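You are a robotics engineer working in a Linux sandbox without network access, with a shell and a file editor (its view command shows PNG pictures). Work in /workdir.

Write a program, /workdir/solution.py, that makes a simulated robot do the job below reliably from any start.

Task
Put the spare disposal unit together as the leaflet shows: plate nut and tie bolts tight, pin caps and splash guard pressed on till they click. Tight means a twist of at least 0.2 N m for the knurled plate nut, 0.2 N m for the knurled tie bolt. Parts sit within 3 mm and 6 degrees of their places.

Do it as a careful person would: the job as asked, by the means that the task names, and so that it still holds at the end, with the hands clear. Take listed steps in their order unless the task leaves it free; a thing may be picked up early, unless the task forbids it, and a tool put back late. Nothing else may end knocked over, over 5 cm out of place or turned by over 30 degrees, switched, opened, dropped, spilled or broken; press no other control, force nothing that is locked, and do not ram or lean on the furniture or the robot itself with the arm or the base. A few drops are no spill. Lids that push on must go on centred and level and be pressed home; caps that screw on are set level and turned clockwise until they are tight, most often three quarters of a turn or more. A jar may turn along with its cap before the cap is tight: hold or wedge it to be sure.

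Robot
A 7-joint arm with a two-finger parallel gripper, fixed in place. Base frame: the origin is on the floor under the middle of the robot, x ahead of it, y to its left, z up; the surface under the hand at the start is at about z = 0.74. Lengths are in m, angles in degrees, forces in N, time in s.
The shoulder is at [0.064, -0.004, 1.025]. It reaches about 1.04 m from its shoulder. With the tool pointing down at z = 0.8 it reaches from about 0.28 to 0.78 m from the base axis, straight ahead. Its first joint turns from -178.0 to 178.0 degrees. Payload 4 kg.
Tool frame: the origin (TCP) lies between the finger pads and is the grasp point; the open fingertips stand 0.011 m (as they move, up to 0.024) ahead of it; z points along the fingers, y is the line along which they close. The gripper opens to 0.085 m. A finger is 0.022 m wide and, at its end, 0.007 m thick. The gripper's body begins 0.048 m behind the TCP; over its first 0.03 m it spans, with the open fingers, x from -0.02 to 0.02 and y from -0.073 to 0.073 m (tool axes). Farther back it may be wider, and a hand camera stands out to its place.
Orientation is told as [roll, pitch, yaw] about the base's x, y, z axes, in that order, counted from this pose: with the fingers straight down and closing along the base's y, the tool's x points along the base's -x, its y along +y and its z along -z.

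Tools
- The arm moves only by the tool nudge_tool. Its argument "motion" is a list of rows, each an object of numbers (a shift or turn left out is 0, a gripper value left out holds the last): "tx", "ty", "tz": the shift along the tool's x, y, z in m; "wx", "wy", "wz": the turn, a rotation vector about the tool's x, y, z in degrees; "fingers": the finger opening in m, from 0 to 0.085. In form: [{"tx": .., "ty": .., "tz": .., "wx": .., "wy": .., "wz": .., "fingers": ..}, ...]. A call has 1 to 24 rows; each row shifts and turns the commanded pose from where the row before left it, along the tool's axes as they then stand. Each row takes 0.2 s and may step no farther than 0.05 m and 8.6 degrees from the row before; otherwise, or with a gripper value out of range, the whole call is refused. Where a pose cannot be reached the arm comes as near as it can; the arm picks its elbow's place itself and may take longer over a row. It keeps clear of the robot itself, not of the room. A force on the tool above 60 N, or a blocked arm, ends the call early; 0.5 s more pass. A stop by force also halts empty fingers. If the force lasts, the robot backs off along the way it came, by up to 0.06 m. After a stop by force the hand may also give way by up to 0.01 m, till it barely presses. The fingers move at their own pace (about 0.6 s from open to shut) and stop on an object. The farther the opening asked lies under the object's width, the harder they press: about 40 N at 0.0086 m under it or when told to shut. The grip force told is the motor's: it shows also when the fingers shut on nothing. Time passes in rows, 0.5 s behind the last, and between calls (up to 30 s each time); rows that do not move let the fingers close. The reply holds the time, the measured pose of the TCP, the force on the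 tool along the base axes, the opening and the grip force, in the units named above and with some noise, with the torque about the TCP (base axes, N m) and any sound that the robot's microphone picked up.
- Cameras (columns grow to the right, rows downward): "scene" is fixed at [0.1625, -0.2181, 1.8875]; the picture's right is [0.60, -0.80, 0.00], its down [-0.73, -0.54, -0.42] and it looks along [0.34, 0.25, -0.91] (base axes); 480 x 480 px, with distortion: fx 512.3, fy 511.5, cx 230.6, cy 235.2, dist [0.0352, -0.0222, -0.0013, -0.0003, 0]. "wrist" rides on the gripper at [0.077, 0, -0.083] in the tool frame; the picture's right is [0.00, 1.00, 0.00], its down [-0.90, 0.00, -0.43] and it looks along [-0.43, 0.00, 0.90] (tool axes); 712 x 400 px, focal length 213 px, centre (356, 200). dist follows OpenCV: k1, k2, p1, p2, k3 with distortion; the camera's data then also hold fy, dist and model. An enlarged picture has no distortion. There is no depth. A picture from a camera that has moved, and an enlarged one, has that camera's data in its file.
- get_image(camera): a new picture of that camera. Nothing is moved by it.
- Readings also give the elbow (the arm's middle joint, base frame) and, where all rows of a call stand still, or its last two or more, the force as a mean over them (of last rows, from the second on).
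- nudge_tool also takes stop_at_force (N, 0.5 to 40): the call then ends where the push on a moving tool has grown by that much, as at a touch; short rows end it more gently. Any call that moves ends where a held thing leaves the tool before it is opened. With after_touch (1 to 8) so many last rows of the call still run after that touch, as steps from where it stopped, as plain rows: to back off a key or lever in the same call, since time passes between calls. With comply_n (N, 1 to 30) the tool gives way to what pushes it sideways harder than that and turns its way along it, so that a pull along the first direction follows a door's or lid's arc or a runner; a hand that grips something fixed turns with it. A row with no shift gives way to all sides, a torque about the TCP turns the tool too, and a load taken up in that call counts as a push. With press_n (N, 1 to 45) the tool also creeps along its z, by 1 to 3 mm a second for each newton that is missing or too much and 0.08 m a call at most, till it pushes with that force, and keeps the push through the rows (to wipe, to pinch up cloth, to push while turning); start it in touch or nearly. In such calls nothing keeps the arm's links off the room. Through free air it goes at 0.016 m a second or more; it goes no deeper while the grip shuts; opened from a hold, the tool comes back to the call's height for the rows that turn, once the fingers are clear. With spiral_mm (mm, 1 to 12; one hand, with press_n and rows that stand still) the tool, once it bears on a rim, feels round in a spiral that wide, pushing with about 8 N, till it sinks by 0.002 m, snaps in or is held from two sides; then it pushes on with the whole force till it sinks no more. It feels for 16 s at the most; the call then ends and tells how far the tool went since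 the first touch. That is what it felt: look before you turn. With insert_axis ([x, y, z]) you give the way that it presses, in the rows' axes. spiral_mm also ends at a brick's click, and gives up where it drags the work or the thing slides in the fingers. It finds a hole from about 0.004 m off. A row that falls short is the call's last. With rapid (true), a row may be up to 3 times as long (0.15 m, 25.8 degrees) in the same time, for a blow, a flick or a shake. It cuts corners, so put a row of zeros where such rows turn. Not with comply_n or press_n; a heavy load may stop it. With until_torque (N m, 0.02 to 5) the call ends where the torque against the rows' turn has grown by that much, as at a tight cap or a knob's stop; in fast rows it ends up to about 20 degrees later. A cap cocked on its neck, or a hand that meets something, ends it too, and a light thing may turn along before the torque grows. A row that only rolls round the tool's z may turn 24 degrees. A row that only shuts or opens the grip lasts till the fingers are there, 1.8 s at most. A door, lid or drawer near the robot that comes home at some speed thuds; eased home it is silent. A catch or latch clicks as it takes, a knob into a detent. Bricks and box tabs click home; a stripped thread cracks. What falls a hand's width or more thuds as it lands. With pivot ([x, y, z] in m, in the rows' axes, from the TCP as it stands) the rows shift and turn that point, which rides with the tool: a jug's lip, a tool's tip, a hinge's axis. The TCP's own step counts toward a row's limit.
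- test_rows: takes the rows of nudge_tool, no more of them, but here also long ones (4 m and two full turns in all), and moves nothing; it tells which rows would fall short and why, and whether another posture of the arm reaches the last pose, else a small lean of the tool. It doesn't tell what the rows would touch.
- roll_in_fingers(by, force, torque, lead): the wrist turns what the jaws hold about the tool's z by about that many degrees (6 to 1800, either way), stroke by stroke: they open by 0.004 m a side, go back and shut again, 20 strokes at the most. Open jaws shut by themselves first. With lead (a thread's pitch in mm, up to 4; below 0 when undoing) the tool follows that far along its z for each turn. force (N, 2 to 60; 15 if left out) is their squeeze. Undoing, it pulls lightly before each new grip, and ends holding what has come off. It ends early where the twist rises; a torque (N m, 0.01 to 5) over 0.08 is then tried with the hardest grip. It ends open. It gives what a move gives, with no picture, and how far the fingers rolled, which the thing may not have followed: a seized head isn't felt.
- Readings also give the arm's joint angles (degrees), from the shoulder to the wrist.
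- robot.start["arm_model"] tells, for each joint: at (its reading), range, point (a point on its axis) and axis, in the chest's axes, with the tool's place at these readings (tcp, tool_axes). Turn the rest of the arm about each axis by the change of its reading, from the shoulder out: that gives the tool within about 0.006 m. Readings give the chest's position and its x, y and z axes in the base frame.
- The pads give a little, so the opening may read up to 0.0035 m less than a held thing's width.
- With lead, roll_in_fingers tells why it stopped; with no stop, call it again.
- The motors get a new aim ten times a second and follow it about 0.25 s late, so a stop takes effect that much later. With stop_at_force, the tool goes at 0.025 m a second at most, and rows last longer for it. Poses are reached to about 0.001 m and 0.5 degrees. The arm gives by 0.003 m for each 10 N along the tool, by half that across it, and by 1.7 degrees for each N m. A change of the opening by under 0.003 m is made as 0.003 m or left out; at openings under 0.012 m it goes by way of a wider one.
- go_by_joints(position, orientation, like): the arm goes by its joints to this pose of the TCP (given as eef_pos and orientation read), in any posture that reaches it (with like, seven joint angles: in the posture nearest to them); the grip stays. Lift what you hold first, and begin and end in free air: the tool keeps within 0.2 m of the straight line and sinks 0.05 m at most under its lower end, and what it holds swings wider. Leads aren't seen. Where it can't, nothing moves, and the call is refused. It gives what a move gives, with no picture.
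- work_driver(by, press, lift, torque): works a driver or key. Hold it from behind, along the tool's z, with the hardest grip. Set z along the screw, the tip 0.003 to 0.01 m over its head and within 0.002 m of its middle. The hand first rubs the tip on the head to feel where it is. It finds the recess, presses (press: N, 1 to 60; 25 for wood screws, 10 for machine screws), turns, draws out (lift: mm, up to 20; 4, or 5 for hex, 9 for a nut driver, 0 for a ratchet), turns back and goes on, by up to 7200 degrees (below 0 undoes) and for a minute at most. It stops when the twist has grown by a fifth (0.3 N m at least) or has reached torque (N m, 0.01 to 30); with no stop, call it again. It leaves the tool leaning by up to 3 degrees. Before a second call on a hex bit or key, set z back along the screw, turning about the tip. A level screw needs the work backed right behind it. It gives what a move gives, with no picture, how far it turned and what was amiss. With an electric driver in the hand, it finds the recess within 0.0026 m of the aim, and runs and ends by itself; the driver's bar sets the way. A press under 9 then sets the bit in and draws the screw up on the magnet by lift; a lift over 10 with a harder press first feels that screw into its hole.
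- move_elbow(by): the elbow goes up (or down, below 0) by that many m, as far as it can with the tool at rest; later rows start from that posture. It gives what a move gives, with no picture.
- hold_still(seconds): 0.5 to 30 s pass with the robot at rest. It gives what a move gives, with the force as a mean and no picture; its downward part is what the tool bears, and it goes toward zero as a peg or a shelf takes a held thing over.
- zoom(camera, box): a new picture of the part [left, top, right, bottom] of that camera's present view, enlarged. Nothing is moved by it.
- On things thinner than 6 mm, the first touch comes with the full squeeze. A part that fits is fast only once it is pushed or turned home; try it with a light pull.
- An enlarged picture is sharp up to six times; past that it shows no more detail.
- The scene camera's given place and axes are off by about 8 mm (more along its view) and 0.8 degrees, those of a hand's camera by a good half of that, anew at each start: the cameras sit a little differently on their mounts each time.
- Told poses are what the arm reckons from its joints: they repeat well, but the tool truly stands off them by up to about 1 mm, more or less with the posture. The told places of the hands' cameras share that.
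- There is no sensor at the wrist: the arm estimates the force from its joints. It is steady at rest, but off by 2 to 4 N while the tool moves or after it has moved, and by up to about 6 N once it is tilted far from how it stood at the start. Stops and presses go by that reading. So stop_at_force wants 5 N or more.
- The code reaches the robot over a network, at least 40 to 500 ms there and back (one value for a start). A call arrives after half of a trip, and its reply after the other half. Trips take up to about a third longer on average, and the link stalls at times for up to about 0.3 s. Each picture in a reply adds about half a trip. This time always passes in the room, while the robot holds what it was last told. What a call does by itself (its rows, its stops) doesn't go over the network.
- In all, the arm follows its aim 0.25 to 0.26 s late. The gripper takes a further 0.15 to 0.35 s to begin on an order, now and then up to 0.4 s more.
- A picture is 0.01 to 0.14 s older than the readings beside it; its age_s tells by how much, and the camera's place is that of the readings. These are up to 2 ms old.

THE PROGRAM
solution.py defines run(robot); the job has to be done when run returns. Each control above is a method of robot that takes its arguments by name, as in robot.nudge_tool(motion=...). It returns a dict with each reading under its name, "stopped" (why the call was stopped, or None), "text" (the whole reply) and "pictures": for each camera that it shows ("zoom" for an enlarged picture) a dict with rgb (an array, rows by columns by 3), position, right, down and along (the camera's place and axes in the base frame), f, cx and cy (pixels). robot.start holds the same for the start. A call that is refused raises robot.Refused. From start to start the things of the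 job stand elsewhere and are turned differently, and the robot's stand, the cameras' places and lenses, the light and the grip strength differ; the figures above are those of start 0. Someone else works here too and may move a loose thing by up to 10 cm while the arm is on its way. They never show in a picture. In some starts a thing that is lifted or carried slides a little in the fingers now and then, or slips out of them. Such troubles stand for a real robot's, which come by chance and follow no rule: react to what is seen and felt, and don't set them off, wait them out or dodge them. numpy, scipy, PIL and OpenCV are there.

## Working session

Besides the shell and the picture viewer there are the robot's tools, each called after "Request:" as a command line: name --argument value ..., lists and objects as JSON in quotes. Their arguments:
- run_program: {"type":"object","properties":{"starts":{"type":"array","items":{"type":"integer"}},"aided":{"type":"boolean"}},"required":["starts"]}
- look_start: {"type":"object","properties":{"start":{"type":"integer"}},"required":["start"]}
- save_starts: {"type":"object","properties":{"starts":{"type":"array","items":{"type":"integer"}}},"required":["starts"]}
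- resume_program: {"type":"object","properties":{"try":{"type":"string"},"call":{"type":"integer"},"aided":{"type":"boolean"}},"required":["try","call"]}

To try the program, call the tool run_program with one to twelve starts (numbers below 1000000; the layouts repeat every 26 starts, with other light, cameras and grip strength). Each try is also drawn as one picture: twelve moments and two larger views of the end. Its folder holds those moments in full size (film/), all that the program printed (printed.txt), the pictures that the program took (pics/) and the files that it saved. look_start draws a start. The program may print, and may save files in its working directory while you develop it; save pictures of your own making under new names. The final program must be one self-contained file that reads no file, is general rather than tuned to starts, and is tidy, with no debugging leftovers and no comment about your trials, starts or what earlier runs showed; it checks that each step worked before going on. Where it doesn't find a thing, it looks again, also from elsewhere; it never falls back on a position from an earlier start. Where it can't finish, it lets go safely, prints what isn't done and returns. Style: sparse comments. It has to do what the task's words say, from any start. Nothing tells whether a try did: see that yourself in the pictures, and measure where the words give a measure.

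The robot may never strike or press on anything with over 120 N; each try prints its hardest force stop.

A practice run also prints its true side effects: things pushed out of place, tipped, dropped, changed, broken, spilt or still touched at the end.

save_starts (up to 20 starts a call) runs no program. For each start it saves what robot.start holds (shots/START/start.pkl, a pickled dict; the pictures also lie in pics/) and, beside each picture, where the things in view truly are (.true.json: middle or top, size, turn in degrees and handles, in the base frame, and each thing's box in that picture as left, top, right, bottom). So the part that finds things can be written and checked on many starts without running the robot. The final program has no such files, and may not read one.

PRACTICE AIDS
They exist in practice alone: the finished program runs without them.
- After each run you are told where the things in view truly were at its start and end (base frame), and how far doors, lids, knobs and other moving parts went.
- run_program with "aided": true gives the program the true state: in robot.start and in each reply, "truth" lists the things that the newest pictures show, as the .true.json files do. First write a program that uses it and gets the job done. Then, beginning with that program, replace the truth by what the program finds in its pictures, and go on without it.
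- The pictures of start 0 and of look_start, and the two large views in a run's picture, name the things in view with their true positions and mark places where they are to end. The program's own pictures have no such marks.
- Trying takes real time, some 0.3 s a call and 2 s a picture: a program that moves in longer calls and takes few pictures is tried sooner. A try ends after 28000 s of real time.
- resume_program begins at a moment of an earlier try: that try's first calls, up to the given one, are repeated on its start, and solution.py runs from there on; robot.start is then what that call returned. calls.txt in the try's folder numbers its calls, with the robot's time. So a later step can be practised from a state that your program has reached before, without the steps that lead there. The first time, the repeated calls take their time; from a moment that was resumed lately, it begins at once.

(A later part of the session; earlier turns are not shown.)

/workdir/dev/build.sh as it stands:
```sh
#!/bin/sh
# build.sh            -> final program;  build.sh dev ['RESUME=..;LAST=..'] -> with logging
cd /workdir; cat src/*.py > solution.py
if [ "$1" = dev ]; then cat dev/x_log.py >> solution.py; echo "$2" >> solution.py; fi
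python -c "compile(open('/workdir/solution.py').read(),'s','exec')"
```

```bash
cd /workdir/dev; cat lib.py t_plan.py t_prop.py t_right.py ov.sh sh.sh x_log.py
```

```text
import glob,json,sys,pickle,os
for _f in sorted(glob.glob('/workdir/src/*.py')): exec(compile(open(_f).read(),_f,'exec'))
np.set_printoptions(precision=2,suppress=True,linewidth=170)
def loadpic(f):
    p=json.load(open(f[:-4]+'.json'));p['rgb']=cv2.imread(f)[...,::-1].copy();return p
def draw(v,items,scale=1):
    im=cv2.resize(v.rgb,None,fx=scale,fy=scale,interpolation=cv2.INTER_CUBIC)
    for sh,T in items:
        P,uv,n=v.outline(sh,T)
        if not len(P): continue
        d,w=v.match(uv,n,3)
        for p,ok in zip(uv,(abs(d)<1.5)&(w>.4)):
            cv2.circle(im,tuple(int(x) for x in np.round(((p+.5)*scale-.5)*8)),9,(0,255,0) if ok else (255,0,255),-1,cv2.LINE_AA,3)
    return im
def sheet(ims,cols,out='/tmp/a.png',scale=1):
    h=max(i.shape[0] for i in ims);w=max(i.shape[1] for i in ims)
    M=np.zeros((h*((len(ims)+cols-1)//cols),w*cols,3),np.uint8)
    for k,i in enumerate(ims): M[k//cols*h:k//cols*h+i.shape[0],k%cols*w:k%cols*w+i.shape[1]]=i
    if scale!=1: M=cv2.resize(M,None,fx=scale,fy=scale,interpolation=cv2.INTER_AREA)
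    cv2.imwrite(out,M[...,::-1])
def loadfits(run):
    out=[]
    for d in sorted(glob.glob('/workdir/runs/'+run)):
        if os.path.exists(d+'/fits.pkl'):
            for f in pickle.load(open(d+'/fits.pkl','rb')): f['run']=d.split('/')[-1];out.append(f)
    return out
def fitview(f):
    C=f['camera']
    rgb=cv2.imdecode(f['png'],1) if 'png' in f else cv2.imread(f"/workdir/runs/{f['run']}/pics/{f['n']-f.get('off',0):03d}_zoom.png")[...,::-1].copy()
    return View(dict(rgb=rgb,f=f['f'],cx=f['centre'][0]+.5,cy=f['centre'][1]+.5,position=C[:3,3]/1000,right=C[:3,0],down=C[:3,1],along=C[:3,2]),tool=f['tool'],
      screens=[(finger_shape(f['opening']),T,.6) if k=='fingers' else (SHAPES[k],T,.4) for k,T in f['screens']])
class FakeRobot:
    class Refused(Exception): pass
    def __init__(s,run): s.start=pickle.load(open(f'/workdir/runs/{run}/start.pkl','rb'))
def loadjob(run,k=None):
    fs=sorted(glob.glob(f'/workdir/runs/{run}/state*.pkl'),key=lambda f:int(f.split('state')[-1][:-4]))
    S=pickle.load(open(fs[-1] if k is None else fs[k] if k<25 else f'/workdir/runs/{run}/state{k}.pkl','rb'));job=Job(FakeRobot(run))
    job.arm.aim=S['aim'];job.__dict__.update(S['rest']);job.camera.correction=S['X'];job.camera.offsets=S['off']
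    for t in S['things']:
        x=Thing(t['kind'],t['T']);x.__dict__.update(t,shape=x.shape);job.things.append(x)
    return job
def loaddrops(pat='017*'):
    out=[]
    for f in sorted(glob.glob(f'/workdir/runs/{pat}/drops.pkl')):
        for e in pickle.load(open(f,'rb')): e['run']=f.split('/')[-2][9:];e['c']=1000*np.array(e['truth']['centre']);out.append(e)
    return out
def dropview(p):
    v=fitview(dict(p,screens=[('fingers',p['tool'])]+p['screens']));return v
"""Dry run of the job on a kinematic stand-in, with perfect sight."""
import lib
from lib import *
import time,traceback
from t_find import NAMES
lib.standing=lambda v,T:T; lib.tumbled=lambda *a:[]; lib.true_up=lambda v,k,T:T; lib.fit=lambda v,s,T,*a,**k:T; lib.scan=lambda v,s,P,*a,**k:P[0]; lib.shown=lib.evidence=lib.share_in_view=lambda *a:1.; lib.likeness=lib.colour_share=lambda *a:2.
class V:
    def __init__(s,T): s.tool=s.camera=T;s.screens=[0]
class Fake(FakeRobot):
    def __init__(s):
        super().__init__('012_start0');s.a=Arm(s);s.T=s.a.tool;s.w=85.;s.n=0;s.q=s.start['joint angles'];s.worst=99
    def rep(s,**k):
        s.n+=1;q=s.a.joints(s.T);s.q=s.q if q is None else q.tolist();s.worst=min(s.worst,s.a.room(s.T))
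        return dict({'eef_pos':s.T[:3,3]/1000,'orientation':Rotation.from_matrix(s.T[:3,:3]@DOWN).as_euler('xyz',degrees=True),'grip_width':s.w/1000,'gripper_force':30,'joint angles':s.q,'stopped':None,'heard':'snap','force':[0,0,0]},**k)
    def nudge_tool(s,motion,**k):
        assert 1<=len(motion)<=24
        for r in motion:
            s.T=s.T@pose([1000*r[x] for x in('tx','ty','tz')],rot([r[x] for x in('wx','wy','wz')]));s.w=1000*r.get('fingers',s.w/1000)
            if 'fingers' in r and traceback.extract_stack()[-4].name=='pick': s.w=sys._getframe(3).f_locals['width']
        return s.rep()
    def hold_still(s,**k): return s.rep()
    def go_by_joints(s,position,orientation,like):
        s.T=pose(1000*np.array(position),Rotation.from_euler('xyz',orientation,degrees=True).as_matrix()@DOWN);return s.rep()
    def roll_in_fingers(s,**k): return s.rep(stopped='torque asked for')
def world(n,rng,REAL):
    L=[]
    for f in glob.glob(f'/workdir/shots/{n}/pics/*.true.json'):
        j=json.load(open(f));L+=[t for t in (j if isinstance(j,list) else j['things']) if not any(t['centre']==u['centre'] for u in L)]
    by=lambda k:[t for t in L if NAMES.get(t['name'])==k]
    if n in(3,14,18): x,y,a={3:(625,0,-90),14:(398,405,-45),18:(336,548,-45)}[n];M=pose([x,y,TABLE],rotz(a))
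    elif by('motor'): t=by('motor')[0];M=pose([1000*t['centre'][0],1000*t['centre'][1],TABLE],rotz(t['yaw']))@pose([-5,14,0])
    elif by('block'): t=by('block')[0];M=pose([1000*t['centre'][0],1000*t['centre'][1],TABLE],rotz(t['yaw']))@pose([-200,145,0])
    else: return None
    W=[Thing('motor',M),Thing('block',pose([*(1000*np.array(by('block')[0]['centre'][:2])),TABLE],rotz(by('block')[0]['yaw'])) if by('block') else M@pose([200,-145,0])),Thing('leaflet',M@pose([-275,170,0]))]
    real=pickle.load(open('/workdir/dev/bolts.pkl','rb')).get(n) if REAL else None
    if real: W+=[Thing('bolt',T) for T in real]
    for k in PARTS:
        for t in by(k) if not(real and k=='bolt') else ():
            c=1000*np.array(t['centre'][:2])
            if k=='gasket': W+=[Thing('rack',pose([*c,TABLE],rotz(rng.uniform(0,180)))),Thing(k,pose([*c,TABLE+12]))];continue
            for i in range(30):
                a=rng.uniform(0,360) if k=='bolt' else t['yaw']
                T=rest(k,c+(polar(37,a)[:2] if k=='bolt' else polar(15,a+90)[:2] if k=='hopper' else 0),a,TILTS[k][0]);x=Thing(k,T)
                if min(o.clearance(np.c_[x.points,0*x.points[:,0]]) for o in W)>3: break
            W.append(x)
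    for k in sorted(PARTS,key=lambda k:-SHAPES[k].ball[1]):
        while sum(t.kind==k for t in W)<COUNTS.get(k,1):
            x=Thing(k,rest(k,apply(M,[rng.uniform(-430,430),rng.uniform(-190,130),0])[:2],rng.uniform(0,360),TILTS[k][0]))
            if min(o.clearance(np.array([[*x.middle,x.shape.ball[1]]])) for o in W)>10 and np.linalg.norm(x.middle[:2])<850: W.append(x)
    return W
def one(n):
    W=world(n%20,np.random.default_rng(n),n<20)
    if W is None: return f'{n} no data'
    r=Fake();job=Job(r);job.things=W;job.camera.look=lambda *a,**k:V(r.T);log=[]
    feet=np.vstack([t.points[t.points[:,2]<TABLE+30,:2] for t in W]);job.table=cv2.convexHull(feet.astype(np.float32));job.air=job.table;job.area=cv2.convexHull(np.vstack([feet,job.arm.shoulder[:2]]).astype(np.float32))
    lib.print=lambda *a:None;sd=job.set_down
    job.set_down=lambda R:(log.append('detour:'+job.held.kind),sd(R))
    ins=job.carry;job.carry=lambda s,e:(job.held.kind=='bolt' and log.append(f'{s.base.kind[0]}{180-tilt_of(e@inv(job.grasp)):.0f}/{job.clearance([e@inv(job.grasp)],33,job.held):.0f}'),ins(s,e))[1]
    def search(*a): raise Trouble('search')
    job.search=search;t0=time.time()
    for a,k,p in STEPS:
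        t=time.time()
        try: a(job,k,p)
        except Trouble as e: log.append(f'FAIL {a.__name__} {k} {e} @{traceback.extract_tb(e.__traceback__)[-2].name} {np.round(job.lost.get(k,0))}');break
        if time.time()-t>3: log.append(f'{k}:{time.time()-t:.0f}s')
    return f'{n} calls {r.n} room {r.worst:.0f} cpu {time.time()-t0:.0f} '+' '.join(log)
if __name__=='__main__':
    from multiprocessing import Pool
    cv2.setNumThreads(1)
    for r in Pool(2).imap(one,eval(sys.argv[1])): print(r,flush=True)
from cases import *
import time
C=pickle.load(open('/tmp/cases.pkl','rb'))
def one(i):
    c=C[i];kind=c['kind']
    if i==114:
        job=Job(FakeRobot(c['run']));job.camera.correction=pose([-1.49,-3.43,1.82],rot([-.18,-.27,-.04]));left=[np.array([433,-267,770])]
        f=[f for f in loadfits(c['run'])][0];job.things=[Thing(k,T) for k,T in f['screens'][1:]]
        p=loadpic(sorted(glob.glob(f"/workdir/runs/{c['run']}/pics/{f['n']:03d}*.png"))[0]);off=0;V=[]
        for x in c['pics']:
            p=loadpic(x);p['position']=np.array(p['position'])+off;v=View(p,job.camera.correction);v.screens=[(finger_shape(85),v.told@inv(MOUNT),.6)];V.append(v)
    else: job,V,left=setup(c)
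    out=[];ims=[];t0=time.time()
    for n in ((5,11,12) if i==114 else (3,4)):
        W=[job.screen(v) for v in V[:n][::-1]]
        top=max(t.points[:,2].max() for t in job.things if t.on_unit)
        seeds=[(p,7) for p in crossings(W,kind)[:1]] if kind in BRIGHT else [(np.r_[job.the('motor').T[:2,3],top+SHAPES[kind].ball[0][2]-5],54)]
        for p,span in seeds:
            U=[v for v in W if v.covers(v.project(p),20)][:4]
            if len(U)<2: continue
            T=propped(U,kind,p);t=Thing(kind,T)
            out.append(f"n={n} {t.middle.round()} tilt {tilt_of(T):.0f} ev {np.round([evidence(v,t.shape,T) for v in U],2)} borne {job.borne(t)} plaus {job.plausible(t)}")
            uv=U[0].project(t.middle);im=draw(U[0],[(t.shape,T)],2);im=np.pad(im,((200,200),(200,200),(0,0)));x,y=(2*uv).astype(int).clip(0);ims.append(im[y:y+400,x:x+400])
    return i,c,left,out,ims[-3:],time.time()-t0
from multiprocessing import Pool
cv2.setNumThreads(1);I=[]
for i,c,left,out,ims,t in Pool(2).map(one,[int(a) for a in sys.argv[1:]],1):
    print(i,c['run'],c['kind'],np.round(left[:1]),f'{t:.0f}s');[print('   ',o) for o in out[:12]];I+=ims
sheet(I,4)
from lib import *
def one(run):
    job=loadjob(run,2);out=[]
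    for kind,tilt in(('nut',90),('nut',180),('cap',90),('cap',180),('lug',90)):
        t=job.the(kind);T0=t.T;s=''
        for turn in range(0,360,45):
            t.T=rest(kind,T0[:3,3],turn,tilt)
            p=job.plan(t,job.rests(t,tilt-65),range(-180,180,10))
            s+=' --/--' if p is None else f" {180-tilt_of(t.T@inv(p.grasp)):2.0f}/{180-tilt_of(p.seat@inv(p.grasp)):2.0f}"
        t.T=T0;out.append(f'{run} {kind} {tilt} r={np.hypot(*(T0[:2,3]-job.arm.shoulder[:2])):.0f}'+s)
    return out
from multiprocessing import Pool
for o in Pool(2).map(one,sys.argv[1:]): print(*o,sep='\n')
#!/bin/sh
# ov.sh RUNPREFIX : troubles of each run
for d in /workdir/runs/$1*; do echo ">> $(basename $d)"; awk '/^== (install|tighten)/{k=$2" "$3} /^   #/{n=$1} /TROUBLE/{if(n!=m){sub(/ TROUBLE in [a-z_]+ /,"");sub(/a move fell short .stopped in row [0-9]+: /,"");print n,k,":",substr($0,1,50)};m=n} /^== (press|regrasp)/{print n,$2,$3} /^END|^The disposal|^Stopped/{print substr($0,1,60)}' $d/out.txt | uniq -f1 | head -${2:-14}; done
#!/bin/sh
# sh.sh run from to : compact log between call numbers
python - "$@" <<'P'
import sys,re
a=sys.argv[1:];n=0;print('>>',a[0])
for l in open(f'/workdir/runs/{a[0]}/out.txt'):
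    m=re.match(r' +(?:fit)?#(\d+)',l);n=int(m[1]) if m else n
    if int(a[1])<=n<=int(a[2]) and not l.startswith('    lag') and (len(a)<4 or re.search(a[3],l)):
        l=re.sub(r" d=.*? ag=",' ag=',l);l=re.sub(r"\{'stop_at_force': (\d+)\}",r'sf\1',l);l=re.sub(r" t=\d+| n=\d+| j3=\S+ j7=\S+|\{.*?\}| rows|_by_joints|_in_fingers| ->",'',l)
        print(re.sub(r' +',' ',l.strip()).replace('[ ','[')[:170])
P


# ================= development logging (not part of the final program)
import pickle,time,sys,traceback,os
np.set_printoptions(precision=2,suppress=True,linewidth=200)
_out=open('out.txt','w');_n=[0];_truth=[[]];_t0=time.time()
_print=print
def P(*a): _print(*a,file=_out,flush=True)
def print(*a):
    P(*a)
    if not str(a[0]).startswith('DEPTH'): _print(*a)
def fmt(T): return f"{np.round(T[:3,3],2)} tilt {tilt_of(T):.1f} yaw {bearing(T[:,0]):.1f}"
class Spy:
    def __init__(s,r): s.r=r;s.start=r.start;s.Refused=r.Refused
    def __getattr__(s,name):
        def f(**a):
            try: r=getattr(s.r,name)(**a)
            except s.r.Refused as e: P('   REFUSED',name,e);raise
            _n[0]+=1
            if r.get('truth'): _truth[0]=r['truth']
            if name not in('zoom','get_image'):
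                m=a.pop('motion',None);a=a if name!='go_by_joints' else {}
                o=(f"{len(m)} rows"+(f" f={m[0]['fingers']*1000:.1f}" if 'fingers' in m[0] else '') if m else name)
                extra=[l for l in r['text'].split('\n') if l.split(':')[0] not in('clock','eef_pos','orientation','force','torque','grip_width','gripper_force','joint angles','elbow','chest position','chest axes','mean force','truth',"joints allow a turn about the tool's z of") and l.strip()]
                P(f"   #{_n[0]} t={r['clock']:.0f} {o} {a or ''} -> {np.round(1000*np.array(r['eef_pos']),1)} F{r['force']} w={r['grip_width']*1000:.1f}/{r['gripper_force']:.0f} j3={r['joint angles'][2]:.0f} j7={r['joint angles'][6]:.0f}",'| '.join(extra).replace(": the force on the tool changed by as much as was asked; the commanded pose now lies on the row's line, as far along as the tool got",' (force)')[:400],'STOP' if r['stopped'] else '',r.get('heard') or '')
            return r
        return f
def _draw(v,sh,T):
    im=v.rgb.copy();Pn,uv,n=v.outline(sh,T)
    if len(Pn):
        d,w=v.match(uv,n,3)
        for p,ok in zip(uv,(abs(d)<1.5)&(w>.4)):
            cv2.circle(im,tuple(int(x) for x in np.round(p*8)),8,(0,255,0) if ok else (255,0,255),-1,cv2.LINE_AA,3)
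    return im
def _err(kind,shape,R):
    if kind not in PARTS: return ''
    Q=apply(R,shape.points);m=apply(R,(shape.points.min(0)+shape.points.max(0))/2)
    E=[m-1000*np.array(t['centre']) for t in _truth[0] if PARTS[kind].name in t['name']]
    return f"err={np.round(min(E,key=np.linalg.norm),1)}" if E else ''
_fit=fit;_fits=[]
def fit(views,shape,T,*a,**k):
    R=_fit(views,shape,T,*a,**k)
    st=[f.name for f in traceback.extract_stack()]
    if 'take_stock' not in st and 'calibrate' not in st and 'detect' not in st and 'true_up' not in st and ('recognise' not in st or st[-2]=='_recog'):
        kind=next((k for k,s in SHAPES.items() if s is shape),'?');v=views[-1]
        who=[s for s in st if s not in('fit','settle','wrapped','<listcomp>','<genexpr>','<lambda>')][-1]
        ag=shown(v,shape,R)
        A=v.tool[:3,:3]
        P(f" fit#{_n[0]} {who} {kind} {fmt(R)} d={R[:3,3]-T[:3,3]} tool d={(R[:3,3]-T[:3,3])@A} r={rotvec(R[:3,:3]@T[:3,:3].T)@A} ag={ag:.2f} n={len(v.outline(shape,R)[0])}",_err(kind,shape,R))
        im=_draw(v,shape,R);cv2.putText(im,f"{_n[0]} {who} {kind} {ag:.2f}",(5,20),0,.7,(255,255,0),2)
        cv2.imwrite(f"f{_n[0]:03d}_{kind}{'b'*bool(_fits and _fits[-1]['n']==_n[0])}.jpg",im[...,::-1])
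        if _fits and _fits[-1]['n']==_n[0]: return R
        _fits.append(dict(png=cv2.imencode('.png',v.rgb)[1],n=_n[0],who=who,kind=kind,T0=T,T=R,camera=v.camera,tool=v.tool,f=v.f,centre=v.centre,screens=[(next((k for k,s in SHAPES.items() if s is x[0]),'fingers'),x[1]) for x in v.screens],opening=_job[0].arm.opening,truth=_truth[0]))
    return R
_job=[None]
_rec=Bench.recognise;_la=Bench.look_at;_lastview=[0]
def _look_at(self,*a,**k): _lastview[0]=_la(self,*a,**k);return _lastview[0]
def confirm(self,thing):
    _job[0]=self;r=_rec(self,thing);fit([_lastview[0]],thing.shape,thing.T,[0]*6,(2,));P(f'   sure {r:.2f}');return r
Bench.look_at=_look_at;Bench.recognise=confirm
def _wrap(cls,name,after=None):
    if not hasattr(cls,name): return
    f=getattr(cls,name)
    def wrapped(self,*a,**k):
        _job[0]=self;t=time.time()
        if not after: P(f"== {name}",*[getattr(x,'kind',x) for x in a if isinstance(x,(str,Thing,int,float))],f'(call {_n[0]}, real {time.time()-_t0:.0f})')
        try: r=f(self,*a,**k)
        except Trouble as e: P(' TROUBLE in',name,e);raise
        if after: after(self,r,time.time()-t,*a)
        return r
    wrapped.__name__=name;setattr(cls,name,wrapped)
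def _plan(self,r,t,thing,*a):
    if thing not in self.things: return
    if r is None: return P(f' plan {thing.kind} None {t:.1f}s')
    a,b=thing.T@inv(r.grasp),r.seat@inv(r.grasp)
    P(f' plan {thing.kind} {fmt(thing.T)} pick lean {180-tilt_of(a):.0f} q={self.arm.joints(a).round()} place lean {180-tilt_of(b):.0f} q={np.round(self.arm.joints(b) if self.arm.joints(b) is not None else 0)} {t:.1f}s')
def _stock(self,r,t,*a):
    new=[x for x in self.things if not hasattr(x,'told')]
    for x in new: x.told=1
    P(f' stock {t:.1f}s',*[f"{x.kind}{np.round(x.middle).astype(int)}" for x in new],'missing',self.missing())
_wrap(Job,'plan',_plan);_wrap(Bench,'take_stock',_stock)
_wrap(Bench,'calibrate',lambda s,r,t,*a:P(' calib',s.camera.correction[:3,3],rotvec(s.camera.correction[:3,:3]),fmt(s.the('motor').T)))
for _m in('install','screw_in','tighten','search','set_down','regrasp','draw_out','press','recover'): _wrap(Job,_m)
STEPS[:]=[(getattr(Job,a.__name__),k,p) for a,k,p in STEPS]
_inst=Job.carry_out;_step=[0]
def _lag(name):
    f=getattr(Arm,name)
    def g(self,goal,*a,**k):
        r=f(self,goal,*a,**k)
        if traceback.extract_stack()[-2].name=='insert': P('    lag',name,self.tool[:3,3]-goal[:3,3],rotvec(self.tool[:3,:3]@goal[:3,:3].T))
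        return r
    setattr(Arm,name,g)
_lag('move');_lag('lower')
def _state(job): return dict(things=[dict(t.__dict__,shape=None) for t in job.things],X=job.camera.correction,off=job.camera.offsets,aim=job.arm.aim,step=_step[0],n=_n[0],rest={k:v for k,v in job.__dict__.items() if k not in('arm','camera','scene','things','held','target')})
def _install(self,*a,**k):
    pickle.dump(_state(self),open(f'state{_n[0]}.pkl','wb'))
    if _step[0]>=LAST: raise SystemExit
    r=_inst(self,*a,**k);_step[0]+=1
    P(' truth',[(np.round(1000*np.array(t['centre'])).tolist(),t.get('turn_deg',t.get('yaw'))) for t in _truth[0] if PARTS[a[1]].name in t['name']])
    return r
Job.carry_out=_install
RESUME=None;LAST=99
_run=run
def run(robot):
    spy=Spy(robot)
    if RESUME:
        d=os.path.dirname(RESUME);S=pickle.load(open(RESUME,'rb'));now=robot.start
        spy.start=dict(pickle.load(open(d+'/start.pkl','rb')));_n[0]=S['n'];_step[0]=S['step']
        def survey(job):
            job.arm.call('hold_still',seconds=0.5);job.arm.aim=S['aim'];job.__dict__.update(S['rest']);job.camera.correction=S['X'];job.camera.offsets=S['off']
            for t in S['things']:
                x=Thing(t['kind'],t['T']);x.__dict__.update(t,shape=x.shape);job.things.append(x)
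        Job.survey=survey;del STEPS[:S['step']]
    pickle.dump(dict(spy.start),open('start.pkl','wb'))
    try: _run(spy)
    except SystemExit: pass
    except Exception: P(traceback.format_exc());_print(traceback.format_exc()[-100:])
    pickle.dump(_fits,open('fits.pkl','wb'))
    P('END real',time.time()-_t0,'cpu',time.process_time())
```

```bash
cd /workdir/dev; export PYTHONPATH=.:$PYTHONPATH; time python t_plan.py 'range(26)' 2>&1 | cut -c1-200; time python t_right.py 032_start25 032_start51 032_start22 032_start96
```

```text
0 calls 340 room 2 cpu 24 ring:5s gasket:6s h60/6 h60/3 h60/6
1 calls 344 room 0 cpu 25 ring:5s gasket:8s h50/5 h60/8 h40/13
2 calls 375 room 0 cpu 26 gasket:4s detour:bolt h50/5 bolt:6s h50/4 detour:bolt h60/6 bolt:3s
3 calls 373 room 1 cpu 27 ring:4s gasket:6s detour:bolt h60/6 bolt:5s b60/12 h0/8 h60/3
4 calls 359 room 0 cpu 24 ring:4s gasket:5s h50/4 h40/5 detour:bolt h60/3 bolt:4s
5 calls 376 room 1 cpu 29 ring:4s gasket:6s detour:bolt h50/5 bolt:5s detour:bolt h50/5 bolt:4s h50/5
6 calls 214 room 5 cpu 30 ring:4s gasket:7s h50/10 detour:bolt FAIL install bolt it had to be moved first @draw_out [ 575. -127.  748.]
7 calls 220 room 1 cpu 26 ring:4s gasket:7s h50/5 h60/5 FAIL install bolt it lies where the hand cannot take it @draw_out [1015.  299.  748.]
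8 calls 352 room 2 cpu 33 ring:5s gasket:8s detour:bolt h50/5 bolt:8s h40/5 h50/8
9 calls 339 room 0 cpu 26 ring:4s gasket:9s h20/9 h60/3 h60/3
10 calls 394 room 0 cpu 30 ring:4s gasket:7s b50/14 h0/13 b60/12 h0/11 detour:bolt h60/3 bolt:6s
11 calls 360 room 3 cpu 27 ring:4s gasket:7s h60/4 detour:bolt h60/6 bolt:5s h60/3
12 calls 361 room 1 cpu 28 ring:4s gasket:9s h60/4 h50/5 b60/10 h0/13
13 calls 339 room 0 cpu 24 ring:4s gasket:7s h60/3 h50/9 h30/16
14 calls 359 room 3 cpu 29 ring:5s gasket:8s h60/3 h50/5 detour:bolt h60/3 bolt:5s
15 calls 357 room 1 cpu 25 ring:4s gasket:8s h60/7 h60/3 b60/10 h0/14
16 calls 376 room 2 cpu 34 ring:4s gasket:8s b50/13 h0/8 detour:bolt h60/6 bolt:11s h60/6
17 calls 390 room 2 cpu 30 detour:lug ring:4s gasket:8s b60/12 h0/13 detour:bolt h50/5 bolt:5s h60/3
18 calls 190 room 3 cpu 23 ring:4s gasket:5s detour:bolt FAIL install bolt it had to be moved first @draw_out [475. 372. 748.]
19 calls 203 room 2 cpu 26 gasket:5s h40/6 FAIL install bolt it lies where the hand cannot take it @draw_out [298. 191. 750.]
20 calls 342 room 1 cpu 22 ring:4s gasket:6s h60/6 h60/6 h60/3
21 calls 343 room 2 cpu 24 ring:4s gasket:7s h50/5 h60/3 h50/8
22 calls 377 room 0 cpu 28 gasket:4s detour:bolt h60/4 bolt:8s detour:bolt h60/3 bolt:4s h40/6
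23 calls 212 room 0 cpu 29 ring:4s gasket:6s h60/6 detour:bolt FAIL install bolt it had to be moved first @draw_out [ 643. -207.  748.]
24 calls 345 room 0 cpu 19 ring:4s gasket:5s h60/3 h50/4 h60/3
25 calls 341 room 1 cpu 21 ring:4s gasket:6s h50/10 h50/5 h60/3
032_start25 nut 90 r=639 10/55 10/55 20/45 20/45 20/45 10/55 25/46 10/55
032_start25 nut 180 r=639 20/45 20/45 20/45 20/45 20/45 20/45 20/46 20/45
032_start25 cap 90 r=474 20/45 10/55 20/45 20/45 20/45 --/-- 20/45 10/55
032_start25 cap 180 r=474 20/46 20/46 20/46 20/46 20/46 20/45 20/46 20/45
032_start25 lug 90 r=394  0/65 20/45 20/45 20/45 --/-- 20/45 20/45 20/45
032_start51 nut 90 r=641 10/55 10/55 20/45 20/45 20/45 10/55 25/46 10/55
032_start51 nut 180 r=641 20/45 20/45 20/45 20/45 20/45 20/45 20/46 20/45
032_start51 cap 90 r=388 --/-- 20/45 20/45 20/45 --/-- 20/45 20/45 20/45
032_start51 cap 180 r=388 20/46 20/46 20/46 20/46 20/46 20/46 20/46 20/46
032_start51 lug 90 r=395  0/65 20/45 20/45 20/45 --/-- 20/45 20/45 20/45
032_start22 nut 90 r=588 20/45 20/45 20/45 20/45 20/45 20/45 20/45 20/45
032_start22 nut 180 r=588 20/45 20/45 20/46 20/45 20/45 20/45 20/45 20/45
032_start22 cap 90 r=411 20/45 20/45 20/45 20/45 10/55 10/55 20/45 --/--
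032_start22 cap 180 r=411 20/46 20/46 20/46 20/45 20/46 20/45 20/46 20/46
032_start22 lug 90 r=342 20/45 20/45 20/45 20/45 --/-- --/-- 20/45 10/55
032_start96 nut 90 r=649 --/-- 15/66 18/56 20/45 20/45 25/46 --/-- --/--
032_start96 nut 180 r=649 20/45 20/45 20/45 20/45 20/45 --/-- --/-- 10/55
032_start96 cap 90 r=618 --/-- 20/45 10/55 20/45 20/45 20/45 20/45 --/--
032_start96 cap 180 r=618 20/45 20/45 20/45 20/45 20/45 20/45 20/46 20/46
032_start96 lug 90 r=710 --/-- --/-- --/-- --/-- --/-- --/-- --/-- --/--
real	5m52.984s
user	11m18.747s
sys	0m0.342s

real	1m34.311s
user	3m6.547s
sys	0m0.150s
```

```bash
cd /workdir/dev; export PYTHONPATH=.:$PYTHONPATH; time python t_prop.py 157 131 114 54 2>&1 | tail -30; cat ../src/d_find.py
```

```text
157 032_start57 mount [[ 523. -370.  935.]] 60s
    n=3 [ 523. -370.  934.] tilt 27 ev [0.91 0.76 0.73] borne True plaus True
    n=4 [ 522. -370.  934.] tilt 16 ev [0.37 0.25 0.57 0.35] borne True plaus True
131 032_start22 mount [[571.  -3. 933.]] 60s
    n=3 [564.  -1. 907.] tilt 8 ev [0.33 0.59 0.49] borne True plaus False
    n=4 [572. -11. 908.] tilt 12 ev [0.55 0.26 0.59 0.61] borne True plaus True
114 023_start25 bolt [[ 433 -267  770]] 37s
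    n=5 [ 434. -265.  769.] tilt 49 ev [0.81 0.78] borne True plaus True
    n=11 [ 434. -266.  770.] tilt 50 ev [0.74 0.76 0.77] borne True plaus True
    n=12 [ 434. -266.  770.] tilt 51 ev [0.71 0.79 0.74 0.81] borne True plaus True
54 022_start53 plate [[521. -18. 869.]] 29s
    n=3 [521. -18. 869.] tilt 18 ev [0.86 0.91] borne True plaus True
    n=4 [521. -18. 869.] tilt 18 ev [0.86 0.91] borne True plaus True
# ---------------------------------------------------------------- finding things on the table

# Hue, saturation and value ranges.
COLOURS = {
    "red": ((-18, 14), (0.4, 1), (0.18, 1)),
    "orange": ((15, 36), (0.68, 1), (0.25, 1)),
    "brass": ((36, 62), (0.49, 1), (0.2, 1)),
    "green": ((105, 175), (0.35, 1), (0.1, 1)),
    "black": ((-90, 270), (0, 1), (0, 0.25)),
    "wood": ((20, 52), (0.25, 0.9), (0.15, 1)),
    "steel": ((-90, 270), (0, 0.5), (0.08, 1)),
}
# Colour, height of the face seen from above, period of the turn, and least share of edges seen.
LOOKS = {
    "motor": ("steel", 105, 120, 0.4), "hopper": ("black", 54, 120, 0.53), "block": ("wood", 40, 180, 0.63),
    "guard": ("black", 16, 45, 0.63), "gasket": ("green", 5, 0, 0.58), "ring": ("steel", 35, 15, 0.62),
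    "mount": ("steel", 9, 0, 0.68), "plate": ("steel", 4, 180, 0.66), "bolt": ("brass", 12, 360, 0.6),
    "nut": ("brass", 14, 0, 0.62), "seal": ("orange", 7, 0, 0.6), "cap": ("red", 8, 0, 0.45),
    "lug": ("steel", 10, 180, 0.78),
}
BRIGHT = ("bolt", "nut", "seal", "cap")
BOLT_HEAD = np.array([0.0, 0.0, 81.5])
RACK = 12.0
# The tilts at which a thing can rest; it is laid out at the first.
TILTS = defaultdict(lambda: (0,), bolt=(82.6,), nut=(0, 90, 180), cap=(0, 90, 180), lug=(0, 90), guard=(0, 180))


def coloured(rgb, colour):
    hsv = cv2.cvtColor(rgb.astype(np.float32) / 255, cv2.COLOR_RGB2HSV)
    hsv[..., 0] = wrap(hsv[..., 0] - 90) + 90
    low, high = np.array(COLOURS[colour]).T
    return ((hsv >= low) & (hsv <= high)).all(-1)


def body_pixels(view, shape, T):
    """Pixels spread over what is seen of a shape."""
    _, uv, _ = view.outline(shape, T)
    if len(uv) < 12:
        return uv[:0]
    grid = np.array(list(itertools.product(*np.linspace(uv.min(0), uv.max(0), 28).T)))
    eye = apply(inv(T), view.camera[:3, 3])
    rays = unit(np.c_[(grid - view.centre) / view.f, np.ones(len(grid))] @ (inv(T) @ view.camera)[:3, :3].T)
    depth = np.linalg.norm(eye - shape.points.mean(0))
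    return grid[shape.hides(eye + 3 * depth * rays, eye, -0.5) & ~view.screened(apply(T, eye + depth * rays))]


def colour_share(view, kind, T):
    uv = body_pixels(view, HEAD if kind == "bolt" else SHAPES[kind], T)
    return coloured(sample(view.rgb, uv[None]), LOOKS[kind][0]).mean() if len(uv) > 10 else 0.0


def share_in_view(view, shape, T):
    points = apply(T, shape.points[::3])
    return np.mean(view.covers(view.project(points)) & ~view.screened(points))


def support(view, shape, T):
    """The evidence for a pose, lessened where little of the shape would be in view."""
    return evidence(view, shape, T) * min(1, share_in_view(view, shape, T) / 0.6)


def colour_lumps(view, kind):
    """How much the picture looks like a lump of the kind's colour at each pixel, and the best such pixels."""
    mask = cv2.morphologyEx(coloured(view.rgb, LOOKS[kind][0]).astype(np.float32), cv2.MORPH_CLOSE, np.ones((3, 3)))
    size = view.f / (view.camera[2, 3] - TABLE) * (5 if kind == "cap" else 9)
    lumps = cv2.GaussianBlur(mask, (0, 0), 0.8 * size) - cv2.GaussianBlur(mask, (0, 0), 2 * size)
    rows, columns = np.nonzero((lumps == ndimage.maximum_filter(lumps, int(2 * size) + 1)) & (lumps > 0.15))
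    return lumps, np.c_[columns, rows][np.argsort(-lumps[rows, columns])[:30]]


def colour_seeds(view, kind, level):
    return [(view.on_level(uv, level + LOOKS[kind][1])[:2], 0.0) for uv in colour_lumps(view, kind)[1]]


def face_seeds(view, kind, level):
    """Places and turns at which the edges of the kind's upper face show at that level."""
    shape, height, period = SHAPES[kind], *LOOKS[kind][1:3]
    cell = 0.9 if kind == "lug" else 1.5
    w, h = view.rgb.shape[1::-1]
    corners = view.on_level([[0, 0], [w, 0], [0, h], [w, h]], level + height)[:, :2]
    corners = corners.clip(view.camera[:2, 3] - 480, view.camera[:2, 3] + 480)
    x, y = np.meshgrid(*(np.arange(a, b, cell) for a, b in zip(corners.min(0), corners.max(0) + 200 * cell / 100)))
    uv = view.project(np.dstack([x, y, 0 * x + level + height]))
    finer = cell * view.f / (view.camera[2, 3] - level - height)
    field = edge_field(sample(cv2.GaussianBlur(view.tone, (0, 0), 0.4 * finer), uv)) * view.covers(uv)[..., None]
    field = cv2.GaussianBlur(field, (0, 0), 0.7)
    face = (np.abs(shape.points[:, 2] - height) < 0.7) & (np.abs(shape.tangents[:, 2]) < 0.5)
    half = int(np.linalg.norm(shape.points[face, :2], axis=1).max() / cell) + 2
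    best, turns = np.full(x.shape, -1.0, np.float32), np.zeros(x.shape)
    for turn in {"lug": range(0, period, 12), "block": range(0, period, 4)}.get(kind, [0]):
        R = rotz(turn)
        spots = np.round(shape.points[face] @ R.T / cell).astype(int) + half
        kernel = np.zeros((2 * half + 1, 2 * half + 1, 2), np.float32)
        np.add.at(kernel, (spots[:, 1], spots[:, 0]), -doubled(shape.tangents[face] @ R.T) / face.sum())
        score = sum(cv2.filter2D(field[..., i], -1, kernel[..., i], borderType=cv2.BORDER_CONSTANT) for i in (0, 1))
        turns[score > best] = turn
        best = np.maximum(best, score)
    rows, columns = np.nonzero((best == ndimage.maximum_filter(best, 7)) & (best > 0.15))
    order = np.argsort(-best[rows, columns])[:30]
    return [(np.array([x[i, j], y[i, j]]), turns[i, j]) for i, j in zip(rows[order], columns[order])]


def period_of(kind):
    return 0 if kind == "bolt" else LOOKS[kind][2]


def focus(kind, T):
    """The point by which a thing is spotted."""
    return apply(T, BOLT_HEAD if kind == "bolt" else SHAPES[kind].ball[0] * UP)


def underside(kind, T):
    return T[2, 3] if tilt_of(T) < 0.1 else apply(T, SHAPES[kind].points)[:, 2].min()


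def rest(kind, place, turn, tilt, level=TABLE):
    """The pose of a thing that lies on that level, turned and tilted so."""
    T = pose(R=rotz(turn) @ rot([0, tilt, 0]))
    return shifted(T, [*(place[:2] - focus(kind, T)[:2]), level - underside(kind, T)])


def resting_poses(kind, place, turn, tilt, level):
    period = 360 if tilt % 180 else max(LOOKS[kind][2], 1)
    turns = np.arange(-6, 7, 2) if kind in ("lug", "block") else wrap(np.arange(0, period, 3), period)
    return [rest(kind, place, turn + a, tilt, level) for a in turns]


def grounded(view, kind, T, level):
    """T, moved along the line of sight till it lies on that level."""
    ray = focus(kind, T) - view.camera[:3, 3]
    return shifted(T, ray * (level - underside(kind, T)) / ray[2])


def true_up(view, kind, T):
    """Settles what a fit of edges leaves in doubt: the turn of a nearly round part, and where a bolt ends."""
    shape = SHAPES[kind]
    if kind in ("plate", "hopper"):
        turns = range(-90, 90, 2) if kind == "plate" else range(-10, 11)
        turned = scan(view, shape, [T @ pose(R=rotz(turn)) for turn in turns], 0.6, 0.6)
        fits = [fit([view], shape, P, [0.5, 0.5, 0, 0, 0, 3]) for P in (T, turned)]
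        return max(fits, key=lambda P: shown(view, shape, P))
    if kind == "bolt" and shown(view, shape, swung := swung_to_tip(view, T)) > shown(view, shape, T) - 0.12:
        return swung
    return T


def swung_to_tip(view, T):
    """A bolt's pose, swung about its head till the thread ends where it is seen to."""
    head = apply(T, BOLT_HEAD)
    across = unit(np.cross(T[:3, 2], head - view.camera[:3, 3]))
    heights, front = np.linspace(-5, 5, 40), 1.7 * np.cross(T[:3, 2], across) @ T[:3, :3]

    def ending(swing):
        spine = apply(nudged(T, np.r_[0, 0, 0, swing * across], head), np.outer(heights - 0.8, UP) + front)
        uv = view.project(spine[:, None] + np.outer(np.linspace(-3.5, 3.5, 15), across))
        if not view.covers(uv).all() or view.screened(spine[8:]).any():
            return 0.0
        busy = np.log(0.15 + np.linalg.norm(np.diff(sample(view.tone, uv), axis=1), axis=2).mean(1))
        weights = np.sign(heights) * (6 - np.abs(heights))
        return 2 * busy @ weights / np.abs(weights).sum() - 0.01 * abs(swing)

    swing = max(np.arange(-16, 16.1, 0.25), key=ending)
    return nudged(T, np.r_[0, 0, 0, swing * across], head) if ending(swing) > ending(0) + 1 else T


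def settle(view, kind, T, loose=1.0):
    """Fits a thing that rests on something level; a bolt may also lie across something."""
    if kind != "bolt":
        return fit([view], SHAPES[kind], T, [4, 4, 0.5 * loose, 0, 0, 5 if LOOKS[kind][2] else 0])
    T = fit([view], SHAPES[kind], T, [4, 4, 0.5 * loose, 3, 3, 5], pivot=apply(T, BOLT_HEAD))
    if abs(tilt_of(T) - TILTS[kind][0]) > 6:
        return T
    flat = rest(kind, focus(kind, T), bearing(T[:, 2]), TILTS[kind][0])
    flat = fit([view], SHAPES[kind], flat, [4, 4, 0.3, 0, 0, 5], pivot=apply(T, BOLT_HEAD))
    return flat if shown(view, SHAPES[kind], flat) > shown(view, SHAPES[kind], T) - 0.05 else T


def tumbled(view, kind, T):
    """The best fit near T for each side on which the thing may lie."""
    level = TABLE if underside(kind, T) < TABLE + 2.5 else underside(kind, T)
    for tilt in TILTS[kind]:
        poses = resting_poses(kind, focus(kind, T), bearing(T[:, 1]) - 90, tilt, level)[::2]
        best = scan(view, SHAPES[kind], [scan(view, SHAPES[kind], poses, 8, 1)], 1, 0.25)
        yield settle(view, kind, true_up(view, kind, best))


def leaning(view, kind, T):
    """The best fit near T of a thing that leans on another."""
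    shape, level = SHAPES[kind], underside(kind, T)
    for step, span in ((7, 0.3), (2, 0.08), (0.7, 0.03)):
        turns = [np.r_[0, 0, 0, step * x, step * y, 0] for x, y in itertools.product(range(-5, 6), repeat=2)
                 if math.hypot(x, y) < (5.5 if step > 2 else 3.5)]
        poses = [grounded(view, kind, nudged(T, turn, focus(kind, T)), level) for turn in turns]
        T = scan(view, shape, poses, span * shape.ball[1], span * shape.ball[1] / 7)
    return fit([view], shape, T, [3, 3, 3, 5, 5, 3], (8, 6, 4, 3, 2, 2), pivot=focus(kind, T))


def standing(view, T):
    """The best fit near T of a bolt that stands in a hole, where it has some play."""
    shape, pivot = SHAPES["bolt"], apply(T, 17 * UP)
    poses = [nudged(T, np.r_[0, 0, 0, x, y, 0], pivot) for x, y in itertools.product(np.arange(-3.5, 4, 0.5), repeat=2)]
    return fit([view], shape, scan(view, shape, poses, 1, 0.5), [0.5, 0.5, 0.5, 1, 1, 0], pivot=pivot)


def detect(view, kind, shelves=()):
    """Things of this kind on the table or on these other levels, as (evidence, pose), best first."""
    shape, found = SHAPES[kind], []
    seeds = colour_seeds if kind in BRIGHT else face_seeds
    for level in {TABLE, TABLE + RACK * (kind == "gasket"), *shelves}:
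        in_view = ((place, turn) for place, turn in seeds(view, kind, level)
                   if share_in_view(view, HEAD if kind == "bolt" else shape,
                                    rest(kind, place, turn, TILTS[kind][0], level)) > 0.4)
        for place, turn in itertools.islice(in_view, 8 if shape.ball[1] < 46 else 4):
            poses = resting_poses(kind, place, turn, TILTS[kind][0], level)
            if kind != "bolt" and colour_share(view, kind, poses[0]) < 0.25:
                continue
            T = settle(view, kind, scan(view, shape, poses, 6, 1.2), 6.0)
            seen = share_in_view(view, shape, T)
            if seen > 0.55 and colour_share(view, kind, T) > 0.4:
                score = evidence(view, shape, T) * (0.55 + 0.45 * seen) - 0.009 * abs(T[2, 3] - poses[0][2, 3])
                found.append((score, T if kind == "bolt" else grounded(view, kind, T, level)))
    return sorted(found, key=lambda f: -f[0])


def crossings(views, kind):
    """Free points on rays of the first view at which others, too, show a lump of the kind's colour, best first."""
    lumps, spots = zip(*(colour_lumps(view, kind) for view in views))
    found = []
    for uv in spots[0][:12]:
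        ray = np.array([views[0].on_level(uv, TABLE + height) for height in range(4, 210, 2)])
        open_to = np.array([view.covers(view.project(ray), 12) & ~view.screened(ray) for view in views])
        scores = np.array([sample(image, view.project(ray)[None])[0] for view, image in zip(views, lumps)])
        scores = (scores * open_to).sum(0) / (open_to.sum(0) + 0.5) * (open_to.sum(0) > 1) * open_to[0]
        found.append((scores.max(), ray[scores.argmax()]))
    return [point for score, point in sorted(found, key=lambda f: -f[0]) if score > 0.2]


def tilts(step, most):
    """Turns that tilt an upright axis to all sides by up to that much, about a step apart."""
    return [rot(polar(tilt, side)) for tilt in np.arange(0, most + 1, step)
            for side in np.linspace(0, 360, 2 + int(360 * math.sin(math.radians(tilt)) / step))[1:]]


def turned_best(views, kind, T, turns, span, step):
    """T in each of these turns, shifted to where it agrees best with all views; the best first."""
    shape, centre, shifts = SHAPES[kind], focus(kind, np.eye(4)), lattice(span, step, np.eye(3))
    poses = [T @ pose(centre - R @ centre, R) for R in turns]
    poses = [P for P in poses if underside(kind, P) > TABLE - span - 2] or [T]
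    scores = sum(agreement(view, shape, poses, shifts, step, 120)
                 * np.sqrt([[share_in_view(view, shape, P)] for P in poses]) for view in views)
    scores *= np.add.outer([underside(kind, P) for P in poses], shifts[:, 2]) > TABLE - 2 - step
    return [shifted(poses[i], shifts[scores[i].argmax()]) for i in np.argsort(-scores.max(1))]


def propped(views, kind, point):
    """The best fit near that point, in several views, of a thing that may lie at any height and tilt."""
    shape, views, fits = SHAPES[kind], [view.unexplained() for view in views], []
    angle, most, span, step = (7 if kind == "bolt" else 20, 180, 7, 3.5) if kind in BRIGHT else (12, 48, 54, 6)
    spins = [rotz(turn) for turn in range(0, period_of(kind) + 1, 3)]
    for T in turned_best(views, kind, pose(point - focus(kind, np.eye(4))), tilts(angle, most), span, step)[:4]:
        for finer in ((tilts(angle / 3, angle), 6, 2), (spins, 2, 2), (tilts(angle / 9, angle / 3), 2, 1)):
            T = turned_best(views, kind, T, *finer)[0]
        fits.append(fit(views, shape, T, [2, 2, 2, 3, 3, 3], (3, 2, 2), pivot=focus(kind, T)))
    return max(fits, key=lambda T: sum(support(view, shape, T) for view in views))


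def find_rack(view, gasket):
    """The pose of the rack on which the gasket lies."""
    return scan(view, SHAPES["rack"], [pose([*gasket[:2, 3], TABLE], rotz(turn)) for turn in range(0, 180, 2)], 2, 2)


def find_leaflet(near, scene, work):
    """The leaflet's pose; it stands behind these points of the work and faces the robot."""
    shape = SHAPES["leaflet"]
    best = pose([*work.mean(0)[:2], TABLE], rotz(bearing(work.mean(0)) - 90))
    for views, span, step, turns in (([*near, scene], 400, 12, range(-75, 76, 3)), (near, 60, 4, range(-5, 6))):
        shifts = np.array(list(itertools.product(*[np.arange(-span, span + 1, step)] * 2, [0])))
        fields = [cv2.GaussianBlur(v.field, (0, 0), 0.4 * step * v.f / (v.camera[2, 3] - TABLE)) for v in views]
        tried = [(-math.inf, best)]
        for T in (best @ pose(R=rotz(turn)) for turn in turns):
            free = shifts[shifts @ T[:3, 1] > apply(inv(T), work)[:, 1].max()]
            if not len(free):
                continue
            points, scores = apply(T, shape.points[::3]), np.zeros(len(free))
            for view, field in zip(views, fields):
                along = unit(view.project(points + shape.tangents[::3] @ T[:3, :3].T) - view.project(points))
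                uv = view.project(points + free[:, None])
                scores -= ((sample(field, uv) * doubled(along)).sum(2) * view.covers(uv)).sum(1)
            tried.append((scores.max(), shifted(T, free[scores.argmax()])))
        best = max(tried, key=lambda t: t[0])[1]
    return best


real	1m38.936s
user	3m6.472s
sys	0m1.576s
```

```bash
cd /workdir/dev; export PYTHONPATH=.:$PYTHONPATH; sed -i "s#glob.glob('/workdir/src/\*.py')#glob.glob(os.environ.get('SRC','/workdir/src')+'/*.py')#" lib.py; SRC=/workdir/keep/src_023 python t_plan.py '[6,7,18,19,23,0,17,2]' 2>&1 | cut -c1-200; diff <(sed -n '/^def takes/,/^def pinches/p' ../keep/src_023/g_hand.py) <(sed -n '/^def takes/,/^def pinches/p' ../src/g_hand.py)
```

```text
6 calls 208 room 5 cpu 24 ring:4s gasket:7s h50/10 detour:bolt FAIL install bolt it had to be moved first @draw_out [ 575. -127.  748.]
7 calls 215 room 1 cpu 21 ring:4s gasket:7s h50/5 h60/5 FAIL install bolt it lies where the hand cannot take it @draw_out [1015.  299.  748.]
18 calls 185 room 3 cpu 19 gasket:4s detour:bolt FAIL install bolt it had to be moved first @draw_out [505. 342. 748.]
19 calls 197 room 2 cpu 21 gasket:5s h40/6 FAIL install bolt it lies where the hand cannot take it @draw_out [298. 191. 750.]
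23 calls 206 room 0 cpu 23 ring:4s gasket:5s h60/6 detour:bolt FAIL install bolt it had to be moved first @draw_out [ 643. -207.  748.]
0 calls 309 room 2 cpu 17 ring:3s gasket:5s h60/6 h60/3 h60/6
17 calls 363 room 2 cpu 23 detour:lug ring:4s gasket:6s b60/12 h0/13 detour:bolt h50/5 bolt:4s h60/3
2 calls 347 room 0 cpu 20 gasket:3s detour:bolt h50/5 bolt:5s h50/4 detour:bolt h60/6
7a8
>         # The planes that the fingertips stay above: their normals in the tool's axes, and how far down they lie.
9c10
<             floor = max(thing.points[:, 2].min() + 2 + dip, middle[2] - 10)
---
>             floors = [(R[2], min(middle[2] - thing.points[:, 2].min() - 2 - dip, 10))]
11,14c12,16
<             floor = max(apply(T, polar(grip.radius, side, grip.low))[2], TABLE + 1 + dip)
<         if -R[2, 2] > (0.9 if thing.toppled else 0.45) and middle[2] > floor + (2 if lying else -2):
<             along = np.clip(-12 * R[2, 0], -3, 3)
<             depth = (middle[2] - floor - (11 - abs(along)) * abs(R[2, 0])) / -R[2, 2]
---
>             floors = [(T[:3, 2] @ R, (grip.top - grip.low) / 2), (R[2], middle[2] - TABLE - 1 - dip)]
>         if (max(up[2] for up, _ in floors) < (-0.9 if thing.toppled else -0.45)
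>                 and min(down for _, down in floors) > (2 if lying else -2)):
>             along = np.clip(-12 * floors[0][0][0], -3, 3)
>             depth = min((down - 11 * abs(up[0]) - along * up[0]) / -up[2] for up, down in floors)
```

```bash
cd /workdir; dev/build.sh dev; tail -3 solution.py; df -h /workdir | tail -1
```

```text
    pickle.dump(_fits,open('fits.pkl','wb'))
    P('END real',time.time()-_t0,'cpu',time.process_time())

/dev/vda        252G  9.9G   72G  13% /
```

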